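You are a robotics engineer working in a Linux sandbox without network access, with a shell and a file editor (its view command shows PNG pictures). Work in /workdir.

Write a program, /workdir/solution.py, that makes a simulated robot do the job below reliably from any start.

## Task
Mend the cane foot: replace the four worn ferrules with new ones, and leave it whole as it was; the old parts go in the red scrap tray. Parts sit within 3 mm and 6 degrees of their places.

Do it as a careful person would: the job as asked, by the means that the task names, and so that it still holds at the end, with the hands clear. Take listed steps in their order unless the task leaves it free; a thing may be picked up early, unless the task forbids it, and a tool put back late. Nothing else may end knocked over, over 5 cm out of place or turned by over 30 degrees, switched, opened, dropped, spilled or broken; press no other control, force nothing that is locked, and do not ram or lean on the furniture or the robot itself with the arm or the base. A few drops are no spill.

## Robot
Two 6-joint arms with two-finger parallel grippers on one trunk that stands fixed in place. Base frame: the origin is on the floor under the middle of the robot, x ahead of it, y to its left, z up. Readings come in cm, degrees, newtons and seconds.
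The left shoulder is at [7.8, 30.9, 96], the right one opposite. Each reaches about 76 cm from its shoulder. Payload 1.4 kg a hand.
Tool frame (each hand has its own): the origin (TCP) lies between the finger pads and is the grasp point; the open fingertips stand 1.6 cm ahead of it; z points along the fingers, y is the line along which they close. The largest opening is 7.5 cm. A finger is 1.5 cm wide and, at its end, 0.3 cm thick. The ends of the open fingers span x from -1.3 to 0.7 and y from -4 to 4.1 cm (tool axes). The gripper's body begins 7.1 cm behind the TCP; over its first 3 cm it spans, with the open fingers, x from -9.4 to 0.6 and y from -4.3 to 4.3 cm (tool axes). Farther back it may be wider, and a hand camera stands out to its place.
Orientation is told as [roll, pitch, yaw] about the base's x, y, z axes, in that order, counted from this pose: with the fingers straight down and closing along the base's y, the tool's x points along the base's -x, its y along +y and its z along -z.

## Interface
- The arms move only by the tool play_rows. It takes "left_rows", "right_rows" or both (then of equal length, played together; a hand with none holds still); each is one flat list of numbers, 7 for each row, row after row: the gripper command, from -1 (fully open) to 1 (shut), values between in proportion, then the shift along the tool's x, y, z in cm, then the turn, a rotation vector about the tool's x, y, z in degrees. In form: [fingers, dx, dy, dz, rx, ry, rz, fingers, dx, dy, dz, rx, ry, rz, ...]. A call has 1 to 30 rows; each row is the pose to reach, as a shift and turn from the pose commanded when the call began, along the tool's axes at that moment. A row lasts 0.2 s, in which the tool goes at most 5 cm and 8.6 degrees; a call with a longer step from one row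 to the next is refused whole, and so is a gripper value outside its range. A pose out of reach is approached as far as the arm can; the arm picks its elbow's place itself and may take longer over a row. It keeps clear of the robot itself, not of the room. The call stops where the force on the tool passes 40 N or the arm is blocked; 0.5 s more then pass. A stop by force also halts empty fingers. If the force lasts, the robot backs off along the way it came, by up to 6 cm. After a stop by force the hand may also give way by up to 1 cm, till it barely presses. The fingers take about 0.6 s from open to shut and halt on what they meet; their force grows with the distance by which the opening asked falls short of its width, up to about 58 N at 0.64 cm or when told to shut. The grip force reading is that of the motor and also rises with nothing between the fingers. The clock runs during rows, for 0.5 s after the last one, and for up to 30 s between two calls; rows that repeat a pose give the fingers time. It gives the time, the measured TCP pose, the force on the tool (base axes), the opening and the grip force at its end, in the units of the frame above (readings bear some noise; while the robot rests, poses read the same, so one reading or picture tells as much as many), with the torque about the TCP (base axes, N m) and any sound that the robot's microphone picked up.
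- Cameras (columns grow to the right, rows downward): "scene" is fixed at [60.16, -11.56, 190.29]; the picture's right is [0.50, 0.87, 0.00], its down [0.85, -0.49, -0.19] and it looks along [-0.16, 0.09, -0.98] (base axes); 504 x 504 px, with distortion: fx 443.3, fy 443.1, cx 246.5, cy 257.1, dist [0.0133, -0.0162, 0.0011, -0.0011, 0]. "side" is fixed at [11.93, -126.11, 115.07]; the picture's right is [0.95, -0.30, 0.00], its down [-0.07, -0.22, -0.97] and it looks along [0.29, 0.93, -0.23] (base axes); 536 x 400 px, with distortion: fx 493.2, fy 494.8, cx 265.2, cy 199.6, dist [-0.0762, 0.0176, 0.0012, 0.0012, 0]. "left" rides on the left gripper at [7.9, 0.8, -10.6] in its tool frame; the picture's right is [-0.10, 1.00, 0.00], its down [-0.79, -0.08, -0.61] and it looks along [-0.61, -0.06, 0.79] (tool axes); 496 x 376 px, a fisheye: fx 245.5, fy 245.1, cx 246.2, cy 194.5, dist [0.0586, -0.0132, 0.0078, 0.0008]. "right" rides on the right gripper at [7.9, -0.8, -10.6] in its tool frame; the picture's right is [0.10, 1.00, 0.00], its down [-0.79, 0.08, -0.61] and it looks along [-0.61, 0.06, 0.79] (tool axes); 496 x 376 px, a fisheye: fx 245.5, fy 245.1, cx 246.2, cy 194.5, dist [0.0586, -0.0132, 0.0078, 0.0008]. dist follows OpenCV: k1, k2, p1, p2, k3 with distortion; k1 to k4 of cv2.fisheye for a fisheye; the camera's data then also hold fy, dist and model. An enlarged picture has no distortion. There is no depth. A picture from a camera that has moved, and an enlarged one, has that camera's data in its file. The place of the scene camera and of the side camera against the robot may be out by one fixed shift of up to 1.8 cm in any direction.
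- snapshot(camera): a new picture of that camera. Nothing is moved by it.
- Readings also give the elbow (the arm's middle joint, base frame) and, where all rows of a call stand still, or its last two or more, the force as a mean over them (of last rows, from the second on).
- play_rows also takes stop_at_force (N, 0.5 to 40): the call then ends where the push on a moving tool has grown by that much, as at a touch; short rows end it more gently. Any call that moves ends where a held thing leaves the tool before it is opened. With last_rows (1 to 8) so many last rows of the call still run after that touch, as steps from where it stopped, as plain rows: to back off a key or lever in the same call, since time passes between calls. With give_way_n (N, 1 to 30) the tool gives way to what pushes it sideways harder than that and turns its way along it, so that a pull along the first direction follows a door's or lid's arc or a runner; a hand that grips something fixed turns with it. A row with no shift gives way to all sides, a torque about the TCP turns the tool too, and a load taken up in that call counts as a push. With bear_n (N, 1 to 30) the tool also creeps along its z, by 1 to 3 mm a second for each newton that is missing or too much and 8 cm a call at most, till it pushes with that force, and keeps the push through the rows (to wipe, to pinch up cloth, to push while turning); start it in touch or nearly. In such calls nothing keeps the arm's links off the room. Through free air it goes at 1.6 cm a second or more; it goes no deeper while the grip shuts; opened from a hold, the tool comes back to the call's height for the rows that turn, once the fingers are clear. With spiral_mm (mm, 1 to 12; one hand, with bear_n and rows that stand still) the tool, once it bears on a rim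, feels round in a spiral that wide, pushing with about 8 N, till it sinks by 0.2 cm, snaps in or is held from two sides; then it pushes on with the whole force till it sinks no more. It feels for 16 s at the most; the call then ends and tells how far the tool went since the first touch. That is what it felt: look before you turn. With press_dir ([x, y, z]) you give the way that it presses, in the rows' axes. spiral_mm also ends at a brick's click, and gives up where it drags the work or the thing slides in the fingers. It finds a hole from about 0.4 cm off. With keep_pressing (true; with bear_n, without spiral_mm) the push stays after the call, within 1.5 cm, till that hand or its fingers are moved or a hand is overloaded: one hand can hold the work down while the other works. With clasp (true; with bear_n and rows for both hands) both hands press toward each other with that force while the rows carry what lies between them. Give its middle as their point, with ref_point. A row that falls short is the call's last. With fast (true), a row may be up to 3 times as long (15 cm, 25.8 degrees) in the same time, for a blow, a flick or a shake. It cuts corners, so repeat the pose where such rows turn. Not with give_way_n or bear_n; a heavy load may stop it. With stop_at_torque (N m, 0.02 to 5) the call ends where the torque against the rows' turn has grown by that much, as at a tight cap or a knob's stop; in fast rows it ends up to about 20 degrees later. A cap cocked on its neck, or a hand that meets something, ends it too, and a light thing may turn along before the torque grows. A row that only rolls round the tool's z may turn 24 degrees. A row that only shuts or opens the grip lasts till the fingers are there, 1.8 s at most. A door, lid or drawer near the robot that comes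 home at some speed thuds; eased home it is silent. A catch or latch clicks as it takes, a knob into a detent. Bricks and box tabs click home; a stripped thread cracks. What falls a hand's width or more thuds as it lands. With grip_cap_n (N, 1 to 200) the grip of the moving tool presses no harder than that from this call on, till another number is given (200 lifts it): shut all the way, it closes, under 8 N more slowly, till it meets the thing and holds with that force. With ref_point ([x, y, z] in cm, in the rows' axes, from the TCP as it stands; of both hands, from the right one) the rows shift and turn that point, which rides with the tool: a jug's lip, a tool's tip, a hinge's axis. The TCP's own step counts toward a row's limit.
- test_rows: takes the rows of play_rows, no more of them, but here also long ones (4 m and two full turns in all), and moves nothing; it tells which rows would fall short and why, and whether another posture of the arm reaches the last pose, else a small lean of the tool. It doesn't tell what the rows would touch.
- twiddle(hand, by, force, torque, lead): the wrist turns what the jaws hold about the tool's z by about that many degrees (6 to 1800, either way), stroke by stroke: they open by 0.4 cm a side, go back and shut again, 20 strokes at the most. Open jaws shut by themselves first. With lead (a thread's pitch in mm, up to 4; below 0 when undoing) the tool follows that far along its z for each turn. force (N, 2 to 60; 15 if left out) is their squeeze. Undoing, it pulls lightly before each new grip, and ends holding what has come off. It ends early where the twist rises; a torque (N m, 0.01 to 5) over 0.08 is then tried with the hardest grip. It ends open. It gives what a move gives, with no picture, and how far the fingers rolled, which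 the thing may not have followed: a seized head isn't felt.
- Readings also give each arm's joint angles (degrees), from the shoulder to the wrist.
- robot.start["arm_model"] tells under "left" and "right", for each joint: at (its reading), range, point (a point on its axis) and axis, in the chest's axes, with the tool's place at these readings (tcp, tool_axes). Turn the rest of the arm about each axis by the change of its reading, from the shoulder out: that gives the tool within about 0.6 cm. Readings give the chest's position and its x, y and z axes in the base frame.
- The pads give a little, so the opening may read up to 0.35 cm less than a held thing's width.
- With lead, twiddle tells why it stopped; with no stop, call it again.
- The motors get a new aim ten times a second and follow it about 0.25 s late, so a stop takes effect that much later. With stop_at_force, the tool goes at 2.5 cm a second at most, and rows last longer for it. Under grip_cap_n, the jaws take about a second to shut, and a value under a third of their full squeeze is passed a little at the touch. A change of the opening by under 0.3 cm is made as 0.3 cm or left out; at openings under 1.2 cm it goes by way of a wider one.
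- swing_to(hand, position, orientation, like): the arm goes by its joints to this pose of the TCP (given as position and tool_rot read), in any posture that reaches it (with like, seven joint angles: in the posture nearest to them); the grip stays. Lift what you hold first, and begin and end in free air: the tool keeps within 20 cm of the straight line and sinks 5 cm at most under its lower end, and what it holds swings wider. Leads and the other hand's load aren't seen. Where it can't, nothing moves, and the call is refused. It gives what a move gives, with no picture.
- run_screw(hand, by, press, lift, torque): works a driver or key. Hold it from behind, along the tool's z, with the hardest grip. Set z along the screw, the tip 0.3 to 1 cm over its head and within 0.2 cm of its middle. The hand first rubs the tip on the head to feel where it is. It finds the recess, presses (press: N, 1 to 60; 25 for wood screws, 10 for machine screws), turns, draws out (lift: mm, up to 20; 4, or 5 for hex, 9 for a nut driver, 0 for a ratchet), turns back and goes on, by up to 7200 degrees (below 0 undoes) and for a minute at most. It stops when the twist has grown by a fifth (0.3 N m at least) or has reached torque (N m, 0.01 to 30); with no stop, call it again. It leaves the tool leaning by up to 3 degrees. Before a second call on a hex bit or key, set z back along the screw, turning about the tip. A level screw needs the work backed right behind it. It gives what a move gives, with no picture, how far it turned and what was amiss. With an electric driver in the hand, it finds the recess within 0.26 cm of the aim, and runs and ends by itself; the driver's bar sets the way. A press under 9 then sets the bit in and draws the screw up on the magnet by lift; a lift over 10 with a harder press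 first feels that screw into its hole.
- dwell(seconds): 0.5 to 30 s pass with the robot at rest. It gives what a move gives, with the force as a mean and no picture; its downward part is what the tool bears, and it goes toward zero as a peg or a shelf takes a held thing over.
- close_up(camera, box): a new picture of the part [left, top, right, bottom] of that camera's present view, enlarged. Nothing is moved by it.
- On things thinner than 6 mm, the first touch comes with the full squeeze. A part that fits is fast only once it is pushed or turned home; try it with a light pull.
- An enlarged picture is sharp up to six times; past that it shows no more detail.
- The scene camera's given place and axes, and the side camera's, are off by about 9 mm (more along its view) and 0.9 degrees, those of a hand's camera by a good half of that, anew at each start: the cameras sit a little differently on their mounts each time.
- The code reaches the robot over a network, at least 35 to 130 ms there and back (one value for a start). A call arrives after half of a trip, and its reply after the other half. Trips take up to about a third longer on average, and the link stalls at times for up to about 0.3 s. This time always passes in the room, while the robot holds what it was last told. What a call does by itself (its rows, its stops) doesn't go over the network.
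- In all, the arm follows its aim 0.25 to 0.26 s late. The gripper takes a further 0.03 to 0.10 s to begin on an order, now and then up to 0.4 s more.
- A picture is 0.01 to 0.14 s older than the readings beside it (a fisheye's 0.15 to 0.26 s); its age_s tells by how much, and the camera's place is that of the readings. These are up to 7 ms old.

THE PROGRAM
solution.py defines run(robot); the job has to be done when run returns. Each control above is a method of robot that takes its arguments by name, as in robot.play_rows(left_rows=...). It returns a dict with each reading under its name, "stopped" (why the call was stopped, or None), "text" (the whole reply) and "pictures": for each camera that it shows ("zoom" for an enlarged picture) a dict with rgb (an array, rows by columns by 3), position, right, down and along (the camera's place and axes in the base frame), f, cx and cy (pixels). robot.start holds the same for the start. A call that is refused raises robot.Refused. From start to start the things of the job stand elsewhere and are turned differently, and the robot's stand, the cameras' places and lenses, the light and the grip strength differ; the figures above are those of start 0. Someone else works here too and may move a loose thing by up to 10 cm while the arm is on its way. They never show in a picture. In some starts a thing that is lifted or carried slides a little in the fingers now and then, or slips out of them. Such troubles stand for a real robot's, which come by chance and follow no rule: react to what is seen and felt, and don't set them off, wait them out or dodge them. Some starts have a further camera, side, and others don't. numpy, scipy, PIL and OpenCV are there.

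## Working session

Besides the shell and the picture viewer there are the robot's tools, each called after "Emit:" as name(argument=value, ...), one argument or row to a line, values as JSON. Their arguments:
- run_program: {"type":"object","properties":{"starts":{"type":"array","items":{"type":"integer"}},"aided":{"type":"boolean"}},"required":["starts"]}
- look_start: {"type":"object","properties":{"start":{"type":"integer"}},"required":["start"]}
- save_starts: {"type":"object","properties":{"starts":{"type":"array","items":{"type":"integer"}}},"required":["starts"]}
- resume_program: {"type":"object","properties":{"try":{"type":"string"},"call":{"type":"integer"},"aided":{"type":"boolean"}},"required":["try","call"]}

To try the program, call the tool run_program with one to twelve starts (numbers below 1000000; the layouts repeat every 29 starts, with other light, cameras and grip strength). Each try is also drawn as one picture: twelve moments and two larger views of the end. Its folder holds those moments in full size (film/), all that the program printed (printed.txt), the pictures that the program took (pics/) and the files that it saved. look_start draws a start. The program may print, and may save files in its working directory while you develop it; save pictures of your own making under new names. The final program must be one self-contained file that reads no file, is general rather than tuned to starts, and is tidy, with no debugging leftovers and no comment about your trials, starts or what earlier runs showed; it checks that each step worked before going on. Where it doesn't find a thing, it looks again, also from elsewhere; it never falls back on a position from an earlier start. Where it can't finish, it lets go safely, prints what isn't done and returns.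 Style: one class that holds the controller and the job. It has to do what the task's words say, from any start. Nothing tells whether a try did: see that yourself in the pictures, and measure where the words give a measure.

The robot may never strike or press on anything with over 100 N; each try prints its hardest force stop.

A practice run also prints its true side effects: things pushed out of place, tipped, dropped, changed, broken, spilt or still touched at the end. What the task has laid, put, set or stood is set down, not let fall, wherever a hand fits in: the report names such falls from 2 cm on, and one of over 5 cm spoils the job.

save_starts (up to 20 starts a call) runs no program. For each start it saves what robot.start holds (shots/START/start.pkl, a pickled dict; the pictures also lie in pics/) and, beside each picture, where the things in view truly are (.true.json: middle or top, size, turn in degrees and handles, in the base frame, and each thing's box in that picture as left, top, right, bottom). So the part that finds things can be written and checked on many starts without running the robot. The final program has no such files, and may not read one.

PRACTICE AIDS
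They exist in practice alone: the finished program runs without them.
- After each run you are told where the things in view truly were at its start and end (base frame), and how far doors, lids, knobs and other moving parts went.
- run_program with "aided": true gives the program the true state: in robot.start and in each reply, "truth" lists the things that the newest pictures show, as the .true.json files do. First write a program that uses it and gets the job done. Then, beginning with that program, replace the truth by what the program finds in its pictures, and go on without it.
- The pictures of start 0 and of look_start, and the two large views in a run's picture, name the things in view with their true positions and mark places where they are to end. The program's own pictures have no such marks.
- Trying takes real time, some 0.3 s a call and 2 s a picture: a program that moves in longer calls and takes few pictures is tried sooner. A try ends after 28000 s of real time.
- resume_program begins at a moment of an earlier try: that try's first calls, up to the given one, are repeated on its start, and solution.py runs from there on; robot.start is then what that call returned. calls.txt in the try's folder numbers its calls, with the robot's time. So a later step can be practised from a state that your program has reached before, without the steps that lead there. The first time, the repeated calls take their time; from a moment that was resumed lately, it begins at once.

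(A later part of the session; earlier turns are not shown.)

```bash
cd /workdir; cat src/d_plan.py; cat src/b_arm.py
```

```text
from c_scene import *


# ---------------------------------------------------------------- room for the hand

FOOT_HEIGHT = 12.4                          # from the table to a seated ferrule's top
ROD_TOP = 0.8                               # from a seated ferrule's middle to the top of the leg in it
FULL_OPENING = 7.5
FIRM_GRIP, LIGHT_GRIP = 200, 3              # N; off its leg, a ferrule gives in a firm grip and no longer fits
RELAY = 3.0                                 # what laying a ferrule down and taking it anew adds to a plan's cost
HOVER = 5.0                                 # how far above a grasp the hand stops to look
PINCH = np.array([-0.2, 0.0, 0.7])          # where the pads meet a ferrule, in the tool frame
LENS = np.array([7.9, 0.0, -10.6])          # roughly where a hand's camera is, in the tool frame
LYING = rad(82)                             # between the vertical and the axis of a ferrule that lies flat
HEAD, NECK, WAIST = 1.4, 1.05, -0.4         # places along a ferrule's axis at which it is taken
TUGS = (28, 35, 42)                         # N; the forces tried in turn to pull a ferrule off or push it home

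# Balls (x, y, z, radius) that cover the hand, in the tool frame. A finger's y counts from its pad.
FINGER_BALLS = np.array([
    (-0.35, 0.15, 1.35, 0.25), (0.35, 0.15, 1.3, 0.25), (-1.2, 0.2, 0.4, 0.35), (0.35, 0.2, 0.2, 0.35),
    (-2.2, 0.4, -1.2, 0.55), (0.1, 0.4, -1.2, 0.6), (-3.2, 0.7, -3.0, 0.8), (-0.3, 0.8, -3.0, 1.0),
    (-1.0, 1.9, -5.8, 1.8), (-4.4, 1.2, -5.6, 1.4), (-8.2, 0.6, -6.5, 1.1)])
BODY_BALLS = np.array([(x, y, -8.7, 1.9) for x in (-7.6, -4.4, -1.2) for y in (-2.6, 2.6)] + [
    (-4.4, 0, -12, 3.2), (2, 0, -12, 0.7), (5, 0, -12, 0.7), (9, 0, -12, 2.3)])


def arm_balls(arm, joints, opening, hold=None):
    """Balls that cover the hand, what it holds, and the arm; the last three are the upper arm's."""
    finger = FINGER_BALLS + [0, opening / 2, 0, 0]
    load = [] if hold is None else [(*(hold.pos + s * hold.axis), 1.6) for s in (-1, 1)]
    hand = np.vstack([finger, finger * [1, -1, 1, 1], *load, BODY_BALLS])
    doubt = 0.06 * np.maximum(np.linalg.norm(hand[:, :3], axis=1) - 2, 0)
    pos, rot = forward(arm, joints)
    shoulder, elbow, neck, wrist = np.moveaxis(skeleton(arm, joints), -2, 0)
    pitch = joints[..., 1:4].sum(axis=-1)[..., None]
    motor = wrist + 5.5 * (np.cos(pitch) * UP - np.sin(pitch) * heading(joints[..., 0]))
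    links = [wrist, motor, *np.linspace(neck, elbow, 5), *np.linspace(elbow, shoulder, 4)[1:]]
    centres = np.concatenate([pos[..., None, :] + hand[:, :3] @ np.swapaxes(rot, -1, -2), np.stack(links, axis=-2)], -2)
    return centres, np.r_[hand[:, 3] + doubt, 4.5, 5.0, [6.0] * 5, [5.0] * 3]


def block(pos, half, rot=np.eye(3), rounding=0.0, soft=False):
    """A rounded box that is in the way. Touching a soft one does no harm, but may spoil a grasp."""
    return Record(pos=np.asarray(pos, float), half=np.asarray(half, float), rot=rot, rounding=rounding, soft=soft)


def bar(a, b, radius, soft=False):
    return block((a + b) / 2, [0, 0, np.linalg.norm(b - a) / 2], frame_along(unit(b - a)), radius, soft)


def distance_to(obstacle, points):
    beyond = np.abs((points - obstacle.pos) @ obstacle.rot) - obstacle.half
    x, y, z = np.moveaxis(beyond, -1, 0)
    outside = np.maximum(beyond, 0)
    inside = np.minimum(np.maximum(np.maximum(x, y), z), 0)
    return np.sqrt(np.einsum("...i,...i", outside, outside)) + inside - obstacle.rounding


def gaps(room, arm, joints, opening, hold=None):
    """For each posture, the smallest gaps to the table, to hard things and to soft things."""
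    centres, radii = arm_balls(arm, joints, opening, hold)
    camera, upper_arm = centres[:, -11], centres[:, -4:]
    hard = np.linalg.norm(upper_arm - camera[:, None], axis=2).min(axis=1) - 7.5
    centres, radii = centres[:, :-3], radii[:-3]
    height = centres[..., 2] - room.table
    soft = np.min((height - 2.5 * plan_value(room.paper, centres)) / 2.7 - radii, axis=1)
    for obstacle in room.blocks:
        which = np.flatnonzero(distance_to(obstacle, centres[:, -12]) < 25)
        least = soft if obstacle.soft else hard
        least[which] = np.minimum(least[which], np.min(distance_to(obstacle, centres[which]) - radii, axis=1))
    return np.min(height - radii, axis=1), hard, soft


def pose_costs(room, arm, pos, rot, opening, rises=(0, HOVER / 2, HOVER)):
    """How awkward each tool pose is, the way straight down to it included; infinite where it can't be done."""
    costs = np.full(len(pos), np.inf)
    which = np.flatnonzero((rot[:, 2, 2] < -np.cos(rad(66))) & (np.abs(rot[:, 2, 1]) < 0.3))
    joints, margin = inverse(arm, pos[which] + np.multiply.outer(rises, UP)[:, None], rot[which])
    margin = margin.min(axis=0)
    reached = margin > rad(4)
    if not reached.any():
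        return costs
    which, joints, margin = which[reached], joints[:, reached], margin[reached]
    table, hard, soft = (gap.reshape(len(rises), -1).min(axis=0) for gap in gaps(room, arm, joints.reshape(-1, 6), opening))
    sight = pos[which] + np.multiply.outer([0.3, 0.45, 0.6, 0.75], rot[which] @ LENS + HOVER * UP)
    clear = np.min([distance_to(obstacle, sight).min(axis=0) for obstacle in room.blocks if not obstacle.soft], axis=0)
    cost = (3 * np.maximum(1 - margin / rad(16), 0) ** 2 + 4 * np.maximum(0.55 - table, 0)
            + 3 * np.maximum(1 - hard / 2, 0) ** 2 + 2 * np.maximum(0.7 - soft, 0) + 2 * np.maximum(1.3 - clear, 0)
            + 3 * np.abs(rot[which, 2, 1]) + (rot[which, 2, 0] + 0.25) ** 2 + 0.1 * joints[0, :, 5] ** 2)
    costs[which] = np.where((table > 0.15) & (hard > 0), cost, np.inf)
    return costs


def ferrule_axis(way, tilt):
    way, tilt = np.broadcast_arrays(way, tilt)
    return np.sin(tilt)[..., None] * heading(way) + np.cos(tilt)[..., None] * UP


def hold_across(slope, place, pinch=PINCH):
    """A ferrule between the pads; it would stand mouth down with the tool tilted by slope."""
    axis = -np.array([np.sin(slope), 0, np.cos(slope)])
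    return Record(pos=pinch - place * axis, axis=axis, width=3.2, cost=1.5 if place == WAIST else 0.0)


def hold_askew(way, tilt):
    """A lying ferrule end to end or aslant between the pads, for places where the hand can't turn far enough."""
    return Record(pos=PINCH + [0, 0, 0.2], axis=ferrule_axis(way, LYING) @ tool_rotation(0, tilt),
                  width=4.0 * abs(np.sin(way)) + 3.2 * abs(np.cos(way)), cost=1.5 + 3 * abs(np.sin(2 * way)))


def place_held(hold):
    """Where the pads are on a ferrule: how far along its axis, and how far off it."""
    offset = PINCH - hold.pos
    return offset @ hold.axis, np.linalg.norm(np.cross(offset, hold.axis))


NECK_HOLDS = [hold_across(slope, NECK) for slope in rad(np.arange(-180, 180, 5))]
HOLDS = (NECK_HOLDS + [hold_across(slope, WAIST) for slope in rad(np.arange(-180, 180, 5))]
         + list(map(hold_askew, *grid(rad([-155, -115, -90, -65, -25, 25, 65, 90, 115, 155]), rad([5, 20, 35, 45])))))


def tool_poses(hold, places, axes):
    """The tool poses that put a held ferrule at each place with each axis: one for every roll about that axis."""
    first = unit(np.cross([0, 1.0, 0] if abs(hold.axis[1]) < 0.7 else UP, hold.axis))
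    inside = np.stack([np.cross(hold.axis, first), -first, hold.axis])
    rot = frame_along(axes)[:, None] @ (turn(rad(np.arange(0, 360, 7.5))[:, None] * UP) @ inside)
    return places[:, None] - rot @ hold.pos, rot


def best_poses(room, arm, holds, places, axes, **how):
    """For each hold and each pose of the ferrule: the least cost, and the tool pose that has it."""
    pos, rot = (np.array(part) for part in zip(*(tool_poses(hold, places, axes) for hold in holds)))
    costs = np.empty(pos.shape[:3])
    for width in {hold.width for hold in holds}:
        some = np.array([hold.width == width for hold in holds])
        costs[some] = pose_costs(room, arm, pos[some].reshape(-1, 3), rot[some].reshape(-1, 3, 3), width + 1.6,
                                 **how).reshape(costs[some].shape)
    best = (*np.indices(costs.shape[:2]), np.argmin(costs, axis=2))
    return costs[best], pos[best], rot[best]


def resting_height(axis):
    """How high a ferrule's middle is when its lowest point touches the ground."""
    radius, place = np.concatenate(FERRULE).T
    return np.max(radius * np.hypot(axis[..., :1], axis[..., 1:2]) - place * axis[..., 2:], axis=-1)


def route(room, arm, goal):
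    """The stretches of a short, safe way from the arm's posture to the goal, or None."""
    def ways_out(joints):
        pos, rot = forward(arm, joints)
        rises = np.array([3.0, 7, 12, 18])[:, None]
        raised, margin = inverse(arm, pos + rises * UP - rises ** 2 / 40 * heading(joints[0]), np.tile(rot, (4, 1, 1)))
        return [joints, *raised[margin > 0], np.r_[joints[0], TUCKED]]

    corners = np.array([(arm.joints, a, b, goal) for a in ways_out(arm.joints) for b in ways_out(goal)])
    stretches = [np.linspace(corners[:, k], corners[:, k + 1], count, axis=1) for k, count in enumerate((8, 30, 8))]
    paths = np.concatenate(stretches, axis=1)
    gap = np.min(gaps(room, arm, paths.reshape(-1, 6), arm.opening, arm.hold), axis=0).reshape(len(paths), -1)
    lengths = row_counts(arm, paths)
    cost = np.sum(lengths * (1 + 12 * np.exp(-np.maximum(gap[:, 1:], -5) / 0.8)), axis=1)
    best = int(np.argmin(cost))
    if gap[best].min() < min(0, gap[best, 0], gap[best, -1]) - 0.7:
        return None
    return [stretch[best] for stretch in stretches if np.ptp(stretch[best], axis=0).max() > 1e-6]
from a_geom import *


# ---------------------------------------------------------------- the arms
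# Joint vectors: bearing, upper arm's rise, elbow, wrist pitch, wrist yaw, wrist roll.

FINGERS_AHEAD = np.array([[0.0, 0, 1], [0, 1, 0], [-1, 0, 0]])
TUCKED = rad([108, -95, -85, 0, 0])                 # all joints but the bearing, with the hand drawn in
FRICTION = rad([0.35, 0.8, 0.85, 1.1, 0.6, 0.6])    # how far a moving joint trails its command, to begin with

STIFFNESS = np.array([80.0, 80, 80, 10, 10, 10])    # N m per radian


def read_pose(reading, hand):
    rot = Rotation.from_euler("xyz", reading[hand + "_tool_rot"], degrees=True).as_matrix() @ FINGERS_DOWN
    return np.array(reading[hand + "_position"], float), rot


def arm_geometry(start, hand):
    """Link lengths and joint limits, from the robot's own model."""
    model = start["arm_model"][hand]
    real = np.linalg.norm(model["axis"], axis=1) > 0.5
    axes = unit(np.array(model["axis"])[real])
    points = np.array(model["point"])[real] + start["chest position"]
    tcp = np.array(model["tcp"]) + start["chest position"]
    rot = Rotation.from_matrix(np.array(model["tool_axes"]).T).as_matrix()
    ahead = unit((points[3] - points[0]) * [1, 1, 0])
    wrist = points[4] + axes[4] * (axes[4] @ (points[5] - points[4]))
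    places = [(p - points[0]) @ ahead + 1j * p[2] for p in (*points[1:4], wrist)]
    arm = Record(base=points[0] * [1, 1, 0], shoulder=places[0], links=np.abs(np.diff(places)),
                 wrist=(wrist - tcp) @ rot, limits=np.tile([[-9.0], [9.0]], 6))
    joints = inverse(arm, tcp, rot)[0]
    signs = np.sign(np.sum(axes * turn_vector(forward(arm, joints + 0.01 * np.eye(6))[1] @ rot.T), axis=1))
    travel = rad(np.array(model["range"])[real] - np.array(model["at"])[real, None])
    arm.limits = np.sort(joints + signs * travel.T, axis=0)
    return arm


def skeleton(arm, joints):
    """The shoulder, elbow, pitch joint and wrist centre."""
    steps = arm.links * np.exp(1j * np.cumsum(joints[..., 1:4], axis=-1))
    places = arm.shoulder + np.concatenate([0 * steps[..., :1], np.cumsum(steps, axis=-1)], axis=-1)
    return arm.base + places.real[..., None] * heading(joints[..., :1]) + places.imag[..., None] * UP


def forward(arm, joints):
    angles = np.stack([-joints[..., 1:4].sum(axis=-1), joints[..., 4], joints[..., 5]], axis=-1)
    wrist = Rotation.from_euler("YZX", angles.reshape(-1, 3)).as_matrix().reshape(angles.shape + (3,))
    rot = turn(joints[..., :1] * UP) @ wrist @ FINGERS_AHEAD
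    return skeleton(arm, joints)[..., 3, :] - rot @ arm.wrist, rot


def inverse(arm, pos, rot):
    """The joints for tool poses, and how far they are from the nearest limit (below zero: out of reach)."""
    wrist = pos + rot @ arm.wrist - arm.base
    bearing = np.arctan2(wrist[..., 1], wrist[..., 0])
    m = turn(-bearing[..., None] * UP) @ rot @ FINGERS_AHEAD.T
    pitch = np.arctan2(m[..., 2, 0], m[..., 0, 0])
    yaw, roll = np.arcsin(np.clip(m[..., 1, 0], -1, 1)), np.arctan2(-m[..., 1, 2], m[..., 1, 1])
    upper, fore, neck = arm.links
    span = np.hypot(wrist[..., 0], wrist[..., 1]) + 1j * wrist[..., 2] - neck * np.exp(1j * pitch) - arm.shoulder
    elbow = -np.arccos(np.clip((np.abs(span) ** 2 - upper ** 2 - fore ** 2) / (2 * upper * fore), -1, 0.995))
    rise = np.angle(span / (upper + fore * np.exp(1j * elbow)))
    joints = np.stack([bearing, rise, elbow, pitch - rise - elbow, yaw, roll], axis=-1)
    margin = np.minimum(joints - arm.limits[0], arm.limits[1] - joints).min(axis=-1)
    return joints, np.minimum(margin, rad(4) * (upper + fore - 0.5 - np.abs(span)))


def strain(arm, joints, force):
    """How far past a posture the joints must be commanded for the tool to exert a force, and no twist."""
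    levers = (forward(arm, joints + 1e-4 * np.eye(6))[0] - forward(arm, joints)[0]) / 1e-4 / 100
    return levers @ force / STIFFNESS


def row_counts(arm, path):
    """How many rows each step of a path of postures takes at full speed."""
    pos, rot = forward(arm, path)
    cosine = (np.sum(rot[..., 1:, :, :] * rot[..., :-1, :, :], axis=(-1, -2)) - 1) / 2
    return np.maximum(np.linalg.norm(np.diff(pos, axis=-2), axis=-1) / 4.2, np.arccos(np.clip(cosine, -1, 1)) / rad(7.4))


def paced(arm, path, pace):
    """One posture for each row along a path, setting off and arriving gently."""
    if len(path) == 2:
        path = np.linspace(*path, 8)
    run = np.r_[0, np.cumsum(row_counts(arm, path))] / pace
    for count in range(1, 999):
        rows = np.arange(count)
        strides = np.minimum(1, np.minimum((rows + 1) / 1.5, (count - rows) / 2.5))
        if strides.sum() >= run[-1]:
            break
    return np.stack([np.interp(np.cumsum(strides) / strides.sum() * run[-1], run, joint) for joint in path.T], axis=1)
```

```bash
cd /workdir; cat src/c_scene.py; cat dev/dbg.py; cat dev/tr.sh; cat dev/lg.py
```

```text
from b_arm import *


# ---------------------------------------------------------------- finding things on the table

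LEG_PLACES = np.array([[-6.0, -8.5, 0], [-6, 8.5, 0], [6, 8.5, 0], [6, -8.5, 0]])
TRAY_HALF, TRAY_HEIGHT = np.array([10.0, 7.5]), 3.5
BOARD_HALF, BOARD_HEIGHT = 6.25, 1.2
PEG_PLACES = np.array([[-3.0, -3, 0], [-3, 3, 0], [3, 3, 0], [3, -3, 0]])
CELL = 1 / 3                                # of the plan, a picture of the work area from straight above
PLAN_CORNER = np.array([-15.0, -100.0])
PLAN_XY = PLAN_CORNER + CELL * np.dstack(np.mgrid[:330, :600])


def plan_of(view, height, image=None):
    points = np.dstack([PLAN_XY, np.full(PLAN_XY.shape[:2], height)])
    return sample(view.rgb if image is None else image, project(view, points))


def plan_value(plan, points):
    return sample(plan.astype(np.float32), (np.asarray(points)[..., :2] - PLAN_CORNER)[..., ::-1] / CELL)


def ring_mean(plan, inner, outer):
    radius = np.hypot(*np.mgrid[-12:13, -12:13]) * CELL
    ring = ((radius >= inner) & (radius <= outer)).astype(np.float32)
    return cv2.filter2D(plan.astype(np.float32), -1, ring / ring.sum())


def peaks(plan, count, apart):
    """The highest points of a plan, no two closer than apart, as x, y and value."""
    plan, found = plan.copy(), []
    for _ in range(count):
        row, column = np.unravel_index(np.argmax(plan), plan.shape)
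        found.append([*PLAN_XY[row, column], plan[row, column]])
        cv2.circle(plan, (int(column), int(row)), int(apart / CELL), -9.0, -1)
    return np.array(found)


def redness(rgb):
    """Above 0.25 on the tray, near zero on grey, below zero on wood."""
    logs = np.log(rgb.astype(np.float32) + 10)
    return logs[..., 0] - 2 * logs[..., 1] + logs[..., 2]


def depth_inside(mask):
    """How far each place of a plan lies inside a region; below zero outside it."""
    mask = mask.astype(np.uint8)
    inside, outside = (np.minimum(cv2.distanceTransform(m, cv2.DIST_L2, 5), 999) for m in (mask, 1 - mask))
    return CELL * (inside - outside)


def largest_region(mask):
    count, labels, stats, _ = cv2.connectedComponentsWithStats(mask.astype(np.uint8))
    return labels == 1 + np.argmax(stats[1:, cv2.CC_STAT_AREA]) if count > 1 else labels > 0


def filled_hull(mask):
    filled = np.zeros(mask.shape, np.uint8)
    if mask.any():
        cv2.fillConvexPoly(filled, cv2.convexHull(cv2.findNonZero(mask.astype(np.uint8))), 1)
    return filled > 0


def table_regions(view, table):
    """How deep each place lies inside the table's top, and inside the leaflet that stands on it."""
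    plan = plan_of(view, table)
    light, warmth = np.moveaxis(tones(plan), 2, 0)
    wood = (warmth > 0.55) & (redness(plan) < -0.05)
    lit = np.percentile(light[wood], 80)
    wood = ring_mean(wood & (light > lit - 0.5), 0, 2) > 0.95
    top = depth_inside(filled_hull(wood & largest_region(depth_inside(wood) > -10))) > -1.5
    pale = (warmth < 0.5) & (light > lit - 0.3) & (plan_of(view, table, view.hidden) < 0.5)
    printed = ring_mean(pale, 0, 3) * ring_mean(pale & (light > ring_mean(light, 0, 1) + 0.08), 0, 4)
    paper = filled_hull(largest_region(ring_mean(pale & top & (ring_mean(printed > 0.04, 0, 4) > 0.1), 0, 1) > 0.7))
    return depth_inside(top), depth_inside(paper)


def rubber_spots(plan):
    """How much each place looks like a ferrule: a dull or dark patch among warm or bright tones."""
    light, warmth = np.moveaxis(tones(plan), 2, 0)
    darker, duller = (ring_mean(tone, 2.3, 3.3) - ring_mean(tone, 0, 1.2) for tone in (light, np.minimum(warmth, 0.9)))
    contrast = duller + 0.25 * np.minimum(darker, 1) + 2 * np.minimum(darker + 0.1, 0)
    ground = ring_mean((warmth > 0.55) | (light > np.percentile(light, 90)), 2.3, 4)
    return contrast * np.minimum(ground / 0.7, 1) * (ring_mean(plan.any(axis=2), 0, 2) > 0.99)


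def looks_worn(view, ferrule):
    """Worn ferrules are grey, hardly darker than the table; new ones are black."""
    ways = heading(rad(np.arange(0, 360, 15)))
    light = tones(view.rgb)[..., 0]
    own, around = (sample(light, project(view, ferrule.pos + reach * ways)) for reach in (0.8, 2.8))
    return bool(np.median(own) - np.percentile(around, 60) > -0.5)


def shifted(plan, offset):
    """The plan's values at an offset from each place."""
    return cv2.warpAffine(plan, np.c_[np.eye(2), -offset[1::-1] / CELL], plan.shape[::-1])


def guess_cane(view, height):
    """The tops of four worn ferrules on the corners of the foot's rectangle, and how clear the faintest is.

    A worn top is a colourless bull's-eye: a bright dot, a dark ring and a pale rim."""
    plan = plan_of(view, height)
    light, warmth = np.moveaxis(tones(plan), 2, 0)
    ways = heading(rad(np.arange(0, 360, 45)))
    ring = np.array([shifted(light, 0.8 * way) for way in ways])
    rim = np.array([shifted(light, 1.25 * way) for way in ways])
    eyes = np.minimum(light - ring.max(axis=0), 0.15) + np.minimum(np.sort(rim - ring, axis=0)[2], 0.05)
    eyes -= np.maximum(ring_mean(warmth, 0, 1.3) - 0.5, 0) + np.maximum(ring.std(axis=0) - 0.06, 0)
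    tops = peaks(eyes, 30, 2.5)[:, :2] @ [1, 1j]
    first, second = (ends[:, None] for ends in grid(tops, tops))
    shape = LEG_PLACES @ [1, 1j, 0]
    stretch = (first - second) / 2 / shape[0]
    corners = (first + second) / 2 + stretch * shape
    corners = np.dstack([corners.real, corners.imag, np.full(corners.shape, height)])
    clearness = plan_value(cv2.dilate(eyes, np.ones((3, 3))), corners)
    score = np.where(np.abs(np.abs(stretch[:, 0]) - 1) < 0.18, clearness.min(axis=1) + clearness.mean(axis=1), -9)
    best = int(np.argmax(score))
    return view.pos + (corners[best] - view.pos) / np.abs(stretch[best]), float(clearness[best].min())


def find_tray(view, table, area):
    """The tray's middle and yaw whose silhouette best covers the red in a picture, and the share of it seen red."""
    reddest = cv2.blur(((redness(plan_of(view, table + 2)) > 0.25) & area).astype(np.float32), (45, 45))
    middle, around = peaks(reddest, 1, 1)[0], np.arange(-21, 21.1, 0.75)
    pixels = project(view, np.r_[middle[:2], table + TRAY_HEIGHT] + np.c_[tuple(grid(around, around, [0]))])
    pixels = pixels[in_picture(view, pixels) & (sample(view.hidden, pixels) < 0.5)]
    if len(pixels) < 20:
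        return Record(share=0.0)
    colours = sample(cv2.blur(view.rgb, (3, 3)), pixels)[None]
    red, warmth = redness(colours)[0], tones(colours)[0, :, 1]
    evidence = np.clip((red - 0.18) / 0.15, -1, 1) * np.where(red > 0.18, 1, np.clip((warmth - 0.4) / 0.2, 0, 1))
    levels = [((on_level(view, pixels, table + height) @ [1, 1j, 0]).astype(np.complex64), TRAY_HALF - inset)
              for height, inset in ((TRAY_HEIGHT, 0.0), (0.5, 0.7))]
    rng = np.random.default_rng(0)
    tried = np.c_[middle[:2] + 2.5 * rng.normal(size=(1500, 2)), rng.uniform(0, np.pi, 1500)]
    for width in (1.0, 0.5, 0.25, 0.1, 0.0):
        inside = False
        for places, half in levels:
            local = (places - (tried[:, :2] @ [1, 1j])[:, None]) * np.exp(-1j * tried[:, 2:])
            inside = inside | (np.abs(local.real) < half[0]) & (np.abs(local.imag) < half[1])
        order = np.argsort(1.5 * np.linalg.norm(tried[:, :2] - middle[:2], axis=1) - inside @ evidence)
        share = np.sum(evidence[inside[order[0]]] > 0.5) / max(inside[order[0]].sum(), 60)
        tried = np.repeat(tried[order[:15]], 15, axis=0) + width * rng.normal(size=(225, 3)) * [1, 1, 0.1]
    return Record(pos=np.r_[tried[0, :2], table], yaw=tried[0, 2], share=float(share))


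def depth_in_tray(tray, points):
    """How far inside the tray's rim the points lie, as seen from above."""
    return np.min(TRAY_HALF - np.abs((points[..., :2] - tray.pos[:2]) @ turn(tray.yaw * UP)[:2, :2]), axis=-1)


def tray_has_moved(view, tray):
    """Whether red shows well outside the place where the tray stood, or wood well inside it."""
    height, depth = tray.pos[2] + 2, depth_in_tray(tray, PLAN_XY)
    plan = plan_of(view, height)
    red, wood = redness(plan) > 0.25, (redness(plan) < -0.05) & (tones(plan)[..., 1] > 0.55)
    amiss = (red & (depth < -2) & (depth > -12)) | (wood & (depth > 2))
    return np.sum(amiss & (plan_of(view, height, view.hidden) < 0.5)) * CELL ** 2 > 8


def find_board(view, table):
    """The peg board is wood on wood: it is told by its straight rim and its four pegs."""
    plan = plan_of(view, table + BOARD_HEIGHT)
    light, warmth = np.moveaxis(tones(plan), 2, 0)
    wood = cv2.erode(((warmth > 0.6) & (redness(plan) < 0.1)).astype(np.float32), np.ones((3, 3)))
    smooth = cv2.GaussianBlur(light, (0, 0), 0.7)
    slope = np.dstack([cv2.Sobel(smooth, -1, 0, 1), cv2.Sobel(smooth, -1, 1, 0)]) / 8
    knobs = np.minimum(ring_mean(np.minimum(np.linalg.norm(slope, axis=2), 0.08) * wood, 0.3, 1.0), 0.04)
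    offsets = CELL * np.dstack(np.mgrid[-32:33, -32:33]) @ [1, 1j]
    best = Record(score=-1.0)
    for yaw in rad(np.arange(0, 90, 4)):
        local, score = offsets * np.exp(-1j * yaw), 0
        for across, along, normal in ((local.real, local.imag, yaw), (local.imag, local.real, yaw + np.pi / 2)):
            edge = np.abs(slope @ heading(normal)[:2]) - np.abs(slope @ heading(normal + np.pi / 2)[:2])
            rim = (np.abs(np.abs(across) - BOARD_HALF - 0.1) < 0.35) & (np.abs(along) < BOARD_HALF)
            score = score + cv2.filter2D((np.clip(edge, -0.04, 0.04) * wood).astype(np.float32), -1, rim / rim.sum())
        pegs = np.min([shifted(knobs, turn(yaw * UP) @ peg) for peg in PEG_PLACES], axis=0)
        x, y, value = peaks(score + pegs, 1, 1)[0]
        if value > best.score:
            best = Record(pos=np.array([x, y, table]), yaw=yaw, score=value)
    return best
# ---- development logging (not part of the final program)
import time as _time, pickle as _pickle, traceback as _tb
np.set_printoptions(suppress=True, linewidth=200, precision=2)
_LOG = []
_fit = fit_outline
_JOB = []
def _t():
    return _JOB[0].reading.get("t", 0) if _JOB else 0
def fit_outline(view, outline, pos, rots, spread, lean, shade, **k):
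    r = _fit(view, outline, pos, rots, spread, lean, shade, **k)
    kind = "ferrule" if outline is FERRULE_OUTLINE else "rod" if outline is ROD_OUTLINE else "fingers"
    if kind == "ferrule" and len(rots) > 1: return r
    _LOG.append(("fit", getattr(view, "number", -1), kind, dict(pos=pos, rots=np.array(rots), spread=spread, lean=lean, shade=shade, frame=k.get("frame")), vars(r).copy()))
    print(f"      fit#{getattr(view, 'number', -1)} {kind} {r.score:.2f} at {r.pos} d {r.pos - pos} axis {r.axis}")
    return r
_fl = fit_loose
def fit_loose(view, pos, spread, shade):
    r = _fl(view, pos, spread, shade)
    _LOG.append(("fit", view.number, "ferrule", dict(pos=pos, spread=spread, shade=shade), vars(r).copy()))
    print(f"      loose#{view.number} {r.score:.2f} at {r.pos} d {r.pos - pos} axis {r.axis}"); return r
_ft, _wn, _tm = find_tray, looks_worn, tray_has_moved
def find_tray(view, table, area):
    r = _ft(view, table, area); _LOG.append(("tray", getattr(view, "number", -1), table, vars(r).copy()))
    print(f"      tray#{getattr(view, 'number', -1)}", r); return r
def tray_has_moved(view, tray):
    r = _tm(view, tray); print("      tray moved", r); return r
class Logged(CaneMender):
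    def __init__(self, robot):
        self.calls = 0
        super().__init__(robot)
        _JOB[:] = [self]
    def look(self, camera, point=None, radius=None):
        v = super().look(camera, point, radius)
        self.calls += 1
        v.number = self.calls
        d = {k: x for k, x in vars(v).items() if k not in ("slopes", "rgb", "hidden")}
        d["hidden"] = cv2.imencode(".png", v.hidden.astype(np.uint8))[1]
        _LOG.append(("view", self.calls, d, {a.name: a.joints for a in self.arms}, self.reading.get("truth")))
        return v
    def send(self, arm, aims, *more, **how):
        if _t() > 620: raise TimeoutError("development cap")
        stopped = super().send(arm, aims, *more, **how); ok = not stopped
        self.calls += -(-len(aims) // 30)
        r = self.reading
        _LOG.append(("play", self.calls, arm.name, aims, arm.joints, {k: x for k, x in r.items() if k not in ("pictures", "text")}))
        heard = [l for l in self.told.split("\n") if "sound" in l or "heard" in l or "click" in l or "thud" in l]
        if not ok or heard: print("      STOP" if not ok else "      HEARD", self.calls, stopped, heard)
        return stopped
    def stay(self, arm):
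        super().stay(arm); self.calls += 1
    def follow(self, arm, stretches, pace=1.0, touch=False):
        ok = super().follow(arm, stretches, pace, touch)
        p, R = forward(arm, np.array(stretches[-1][-1])); q, S = self.pose(arm)
        print(f"    {self.calls} t{_t():.0f} {arm.name[0]} at {q} t {np.degrees(np.arcsin(-S[2, 0])):.0f} az {np.degrees(np.arctan2(-S[0, 1], S[1, 1])):.0f} miss {q - p} F {self.reading[arm.name + '_force']} w {self.width(arm)}" + (" touch" if touch else ""))
        return ok
def _wrap(name):
    def method(self, *a, **k):
        t0 = _time.process_time()
        print(f"{name} #{self.calls} t{_t():.0f}", *[x.pos for x in a if hasattr(x, "pos")])
        r = getattr(CaneMender, name)(self, *a, **k)
        if name == "survey": print("   loose", [(f.pos.round(1).tolist(), "worn" if f.worn else "new") for f in self.loose], "tray", self.tray and self.tray.pos, "board", self.board.pos)
        if name == "register": print("   shift", self.scene_shift, "cane", self.cane.pos, "tray", self.tray)
        if name == "plan_pick": print("   ->", r[0].name, "hold", r[1].pos, r[1].axis, f"cpu {_time.process_time() - t0:.1f}")
        return r
    setattr(Logged, name, method)
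for _n in "find_cane register survey pull_off scrap fetch plan_pick lay_down put_on press_home recover".split(): _wrap(_n)
def _log_tail():
    print(("." * 99 + "\n") * 0, end="")
def run(robot):
    t0 = _time.time()
    try:
        Logged(robot).run()
    except Exception:
        print(_tb.format_exc())
    finally:
        if type(robot).__name__ != "Mock": _pickle.dump(_LOG, open("log.pkl", "wb"))
        _log_tail()
        print(f"END calls {_JOB[0].calls} t {_t():.0f} cpu {_time.process_time():.0f} wall {_time.time() - t0:.0f}")
#!/bin/bash
# short story of runs
for r in "$@"; do f=runs/$r/trace.txt; [ -f $f ] || f=runs/$r/printed.txt
echo "== $r"; grep -E "^(pull_off|scrap|fetch|lay_down|put_on|press_home|survey|Trouble|Done|Not done|END)|STOP|HEARD.*(thud|crack)" $f | sed -E 's/^(pull_off|scrap|fetch|lay_down|put_on|press_home|survey) #([0-9]+) t([0-9]+).*/\1#\2/; s/; the commanded pose.*one//; s/^ +//; s/stopped in row [0-9]+ //' | tr '\n' ' ' | sed 's/pull_off/pull/g; s/press_home/press/g; s/lay_down/lay/g'; echo; done
import sys,pickle,glob
sys.path.insert(0,'/workdir/src');sys.path.insert(0,'/workdir/dev')
from e_job import *
import e_job
from vis import draw,sheet,label
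def load(run):
    L=pickle.load(open(f'/workdir/runs/{run}/log.pkl','rb'))
    V={};files=sorted((f for f in glob.glob(f'/workdir/runs/{run}/pics/*.png') if '/000_' not in f),key=lambda f:int(f.split('/')[-1].split('_')[0]))
    for e in L:
        if e[0]=='view':
            d=dict(e[2]);d['rgb']=cv2.imread(files[len(V)])[...,::-1].copy();d['hidden']=cv2.imdecode(d['hidden'],0).astype(np.float32);d['slopes']={}
            V[e[1]]=Record(**d,joints=e[3],truth=e[4])
    F=[Record(n=e[1],kind=e[2],args=e[3],**e[4]) for e in L if e[0]=='fit']
    P=[e for e in L if e[0]=='play']
    return V,F,P
def outline_of(f): return FERRULE_OUTLINE if f.kind=='ferrule' else ROD_OUTLINE
def show(V,F,ns,size=320,gamma=.7,plain=False):
    ims=[]
    for n in ns:
        v=V[n];fs=[f for f in F if f.n==n]
        im=draw(v,[] if plain else [(outline_of(f),f.pos,f.rot,(0,255,0) if f.kind=='ferrule' else (0,255,255)) for f in fs],size/v.rgb.shape[1],gamma)
        ims.append(label(im,f'{n} '+' '.join(f'{f.score:.2f}' for f in fs)))
    return ims
if __name__=='__main__':
    ims=[];size=int(sys.argv[2])
    for a in sys.argv[3:]:
        if '_' in a: V,F,P=load(a)
        else: ims+=show(V,F,[abs(int(a))],size,plain=a[0]=='-')
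    sheet(ims,int(sys.argv[1]))
```

```bash
cd /workdir; sed -n 275,297p src/e_job.py; dev/tr.sh 014_start9 014_start12; ls runs/014_start9
```

```text
    def scene_views(self):
        """Pictures of the scene camera, the arms each time uncovering what they hid before."""
        wanted = self.work_area()
        for _ in range(3):
            for arm in self.arms:
                self.park(arm, wanted)
            view = self.look("scene")
            yield view
            wanted = wanted * np.where(plan_of(view, self.table, view.hidden) > 0.5, 5, 0.2)

    def hand_views(self):
        """Pictures of the hand cameras from above the table."""
        for arm in self.arms:
            for bearing in rad([-40, 0, 40]):
                pos, rot = arm.base + 36 * heading(bearing) + (self.table + 26) * UP, tool_rotation(bearing, 0.1)
                if plan_value(self.tabletop, pos[None])[0] > -15:
                    self.hover(arm, pos, rot, 0)
                    yield self.look(arm.name)

    def find_cane(self):
        for view in self.scene_views():
            tops, _ = guess_cane(view, self.table + FOOT_HEIGHT)
== 014_start9
pull#8 scrap#14 pull#19 scrap#26 pull#31 Trouble: no ferrule is to be seen on a leg survey#34 pull#39 STOP 46 (right hand): the arm was blocked [] STOP 48 (right hand): the arm was blocked ['heard: pop'] scrap#49 pull#54 scrap#61 survey#66 fetch#71 STOP 75 (left hand): the force on the tool passed its limit at 40 N (the readings are from after the stop) [] Trouble: the left arm was (left hand): the force on the tool passed its limit at 40 N (the readings are from after the stop) survey#76 fetch#81 lay#86 fetch#90 put_on#97 press#113 fetch#121 lay#127 fetch#131 put_on#139 Trouble: the bare leg is not to be seen lay#166 survey#170 press#175 Trouble: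 no ferrule is to be seen on a leg survey#177 fetch#182 put_on#188 Trouble: a ferrule has shifted in the fingers lay#205 survey#209 press#214 Trouble: no ferrule is to be seen on a leg survey#217 fetch#222 put_on#228 Trouble: the bare leg is not to be seen lay#239 survey#243 press#248 Trouble: no ferrule is to be seen on a leg survey#250 fetch#255 Trouble: a ferrule is not where it was seen survey#258 fetch#263 lay#268 fetch#272 put_on#280 press#301 fetch#309 STOP 315 (right hand): the held thing left the tool [] Trouble: the right hand shut on 0.0 cm, which is no ferrule survey#317 fetch#345 END calls 345 t 622 cpu 131 wall 1548 
== 014_start12
pull#8 scrap#14 pull#19 scrap#26 pull#31 scrap#38 pull#43 scrap#50 survey#55 fetch#64 lay#70 STOP 72 (right hand): the held thing left the tool ['heard: thud, thud'] Trouble: the right arm was (right hand): the held thing left the tool survey#74 fetch#107 Trouble: a ferrule is not where it was seen survey#110 fetch#144 lay#150 survey#154 fetch#189 put_on#198 press#210 fetch#219 Trouble: a ferrule is not where it was seen survey#222 fetch#257 Trouble: a ferrule is not where it was seen survey#260 fetch#301 Trouble: no way to pick up a ferrule survey#301 fetch#342 Trouble: no way to pick up a ferrule survey#342 fetch#383 Trouble: no way to pick up a ferrule survey#383 fetch#424 Trouble: no way to pick up a ferrule survey#424 fetch#465 Trouble: no way to pick up a ferrule survey#465 END calls 480 t 627 cpu 234 wall 1646 
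calls.txt
film
film.png
log.pkl
pics
printed.txt
solution.py
```

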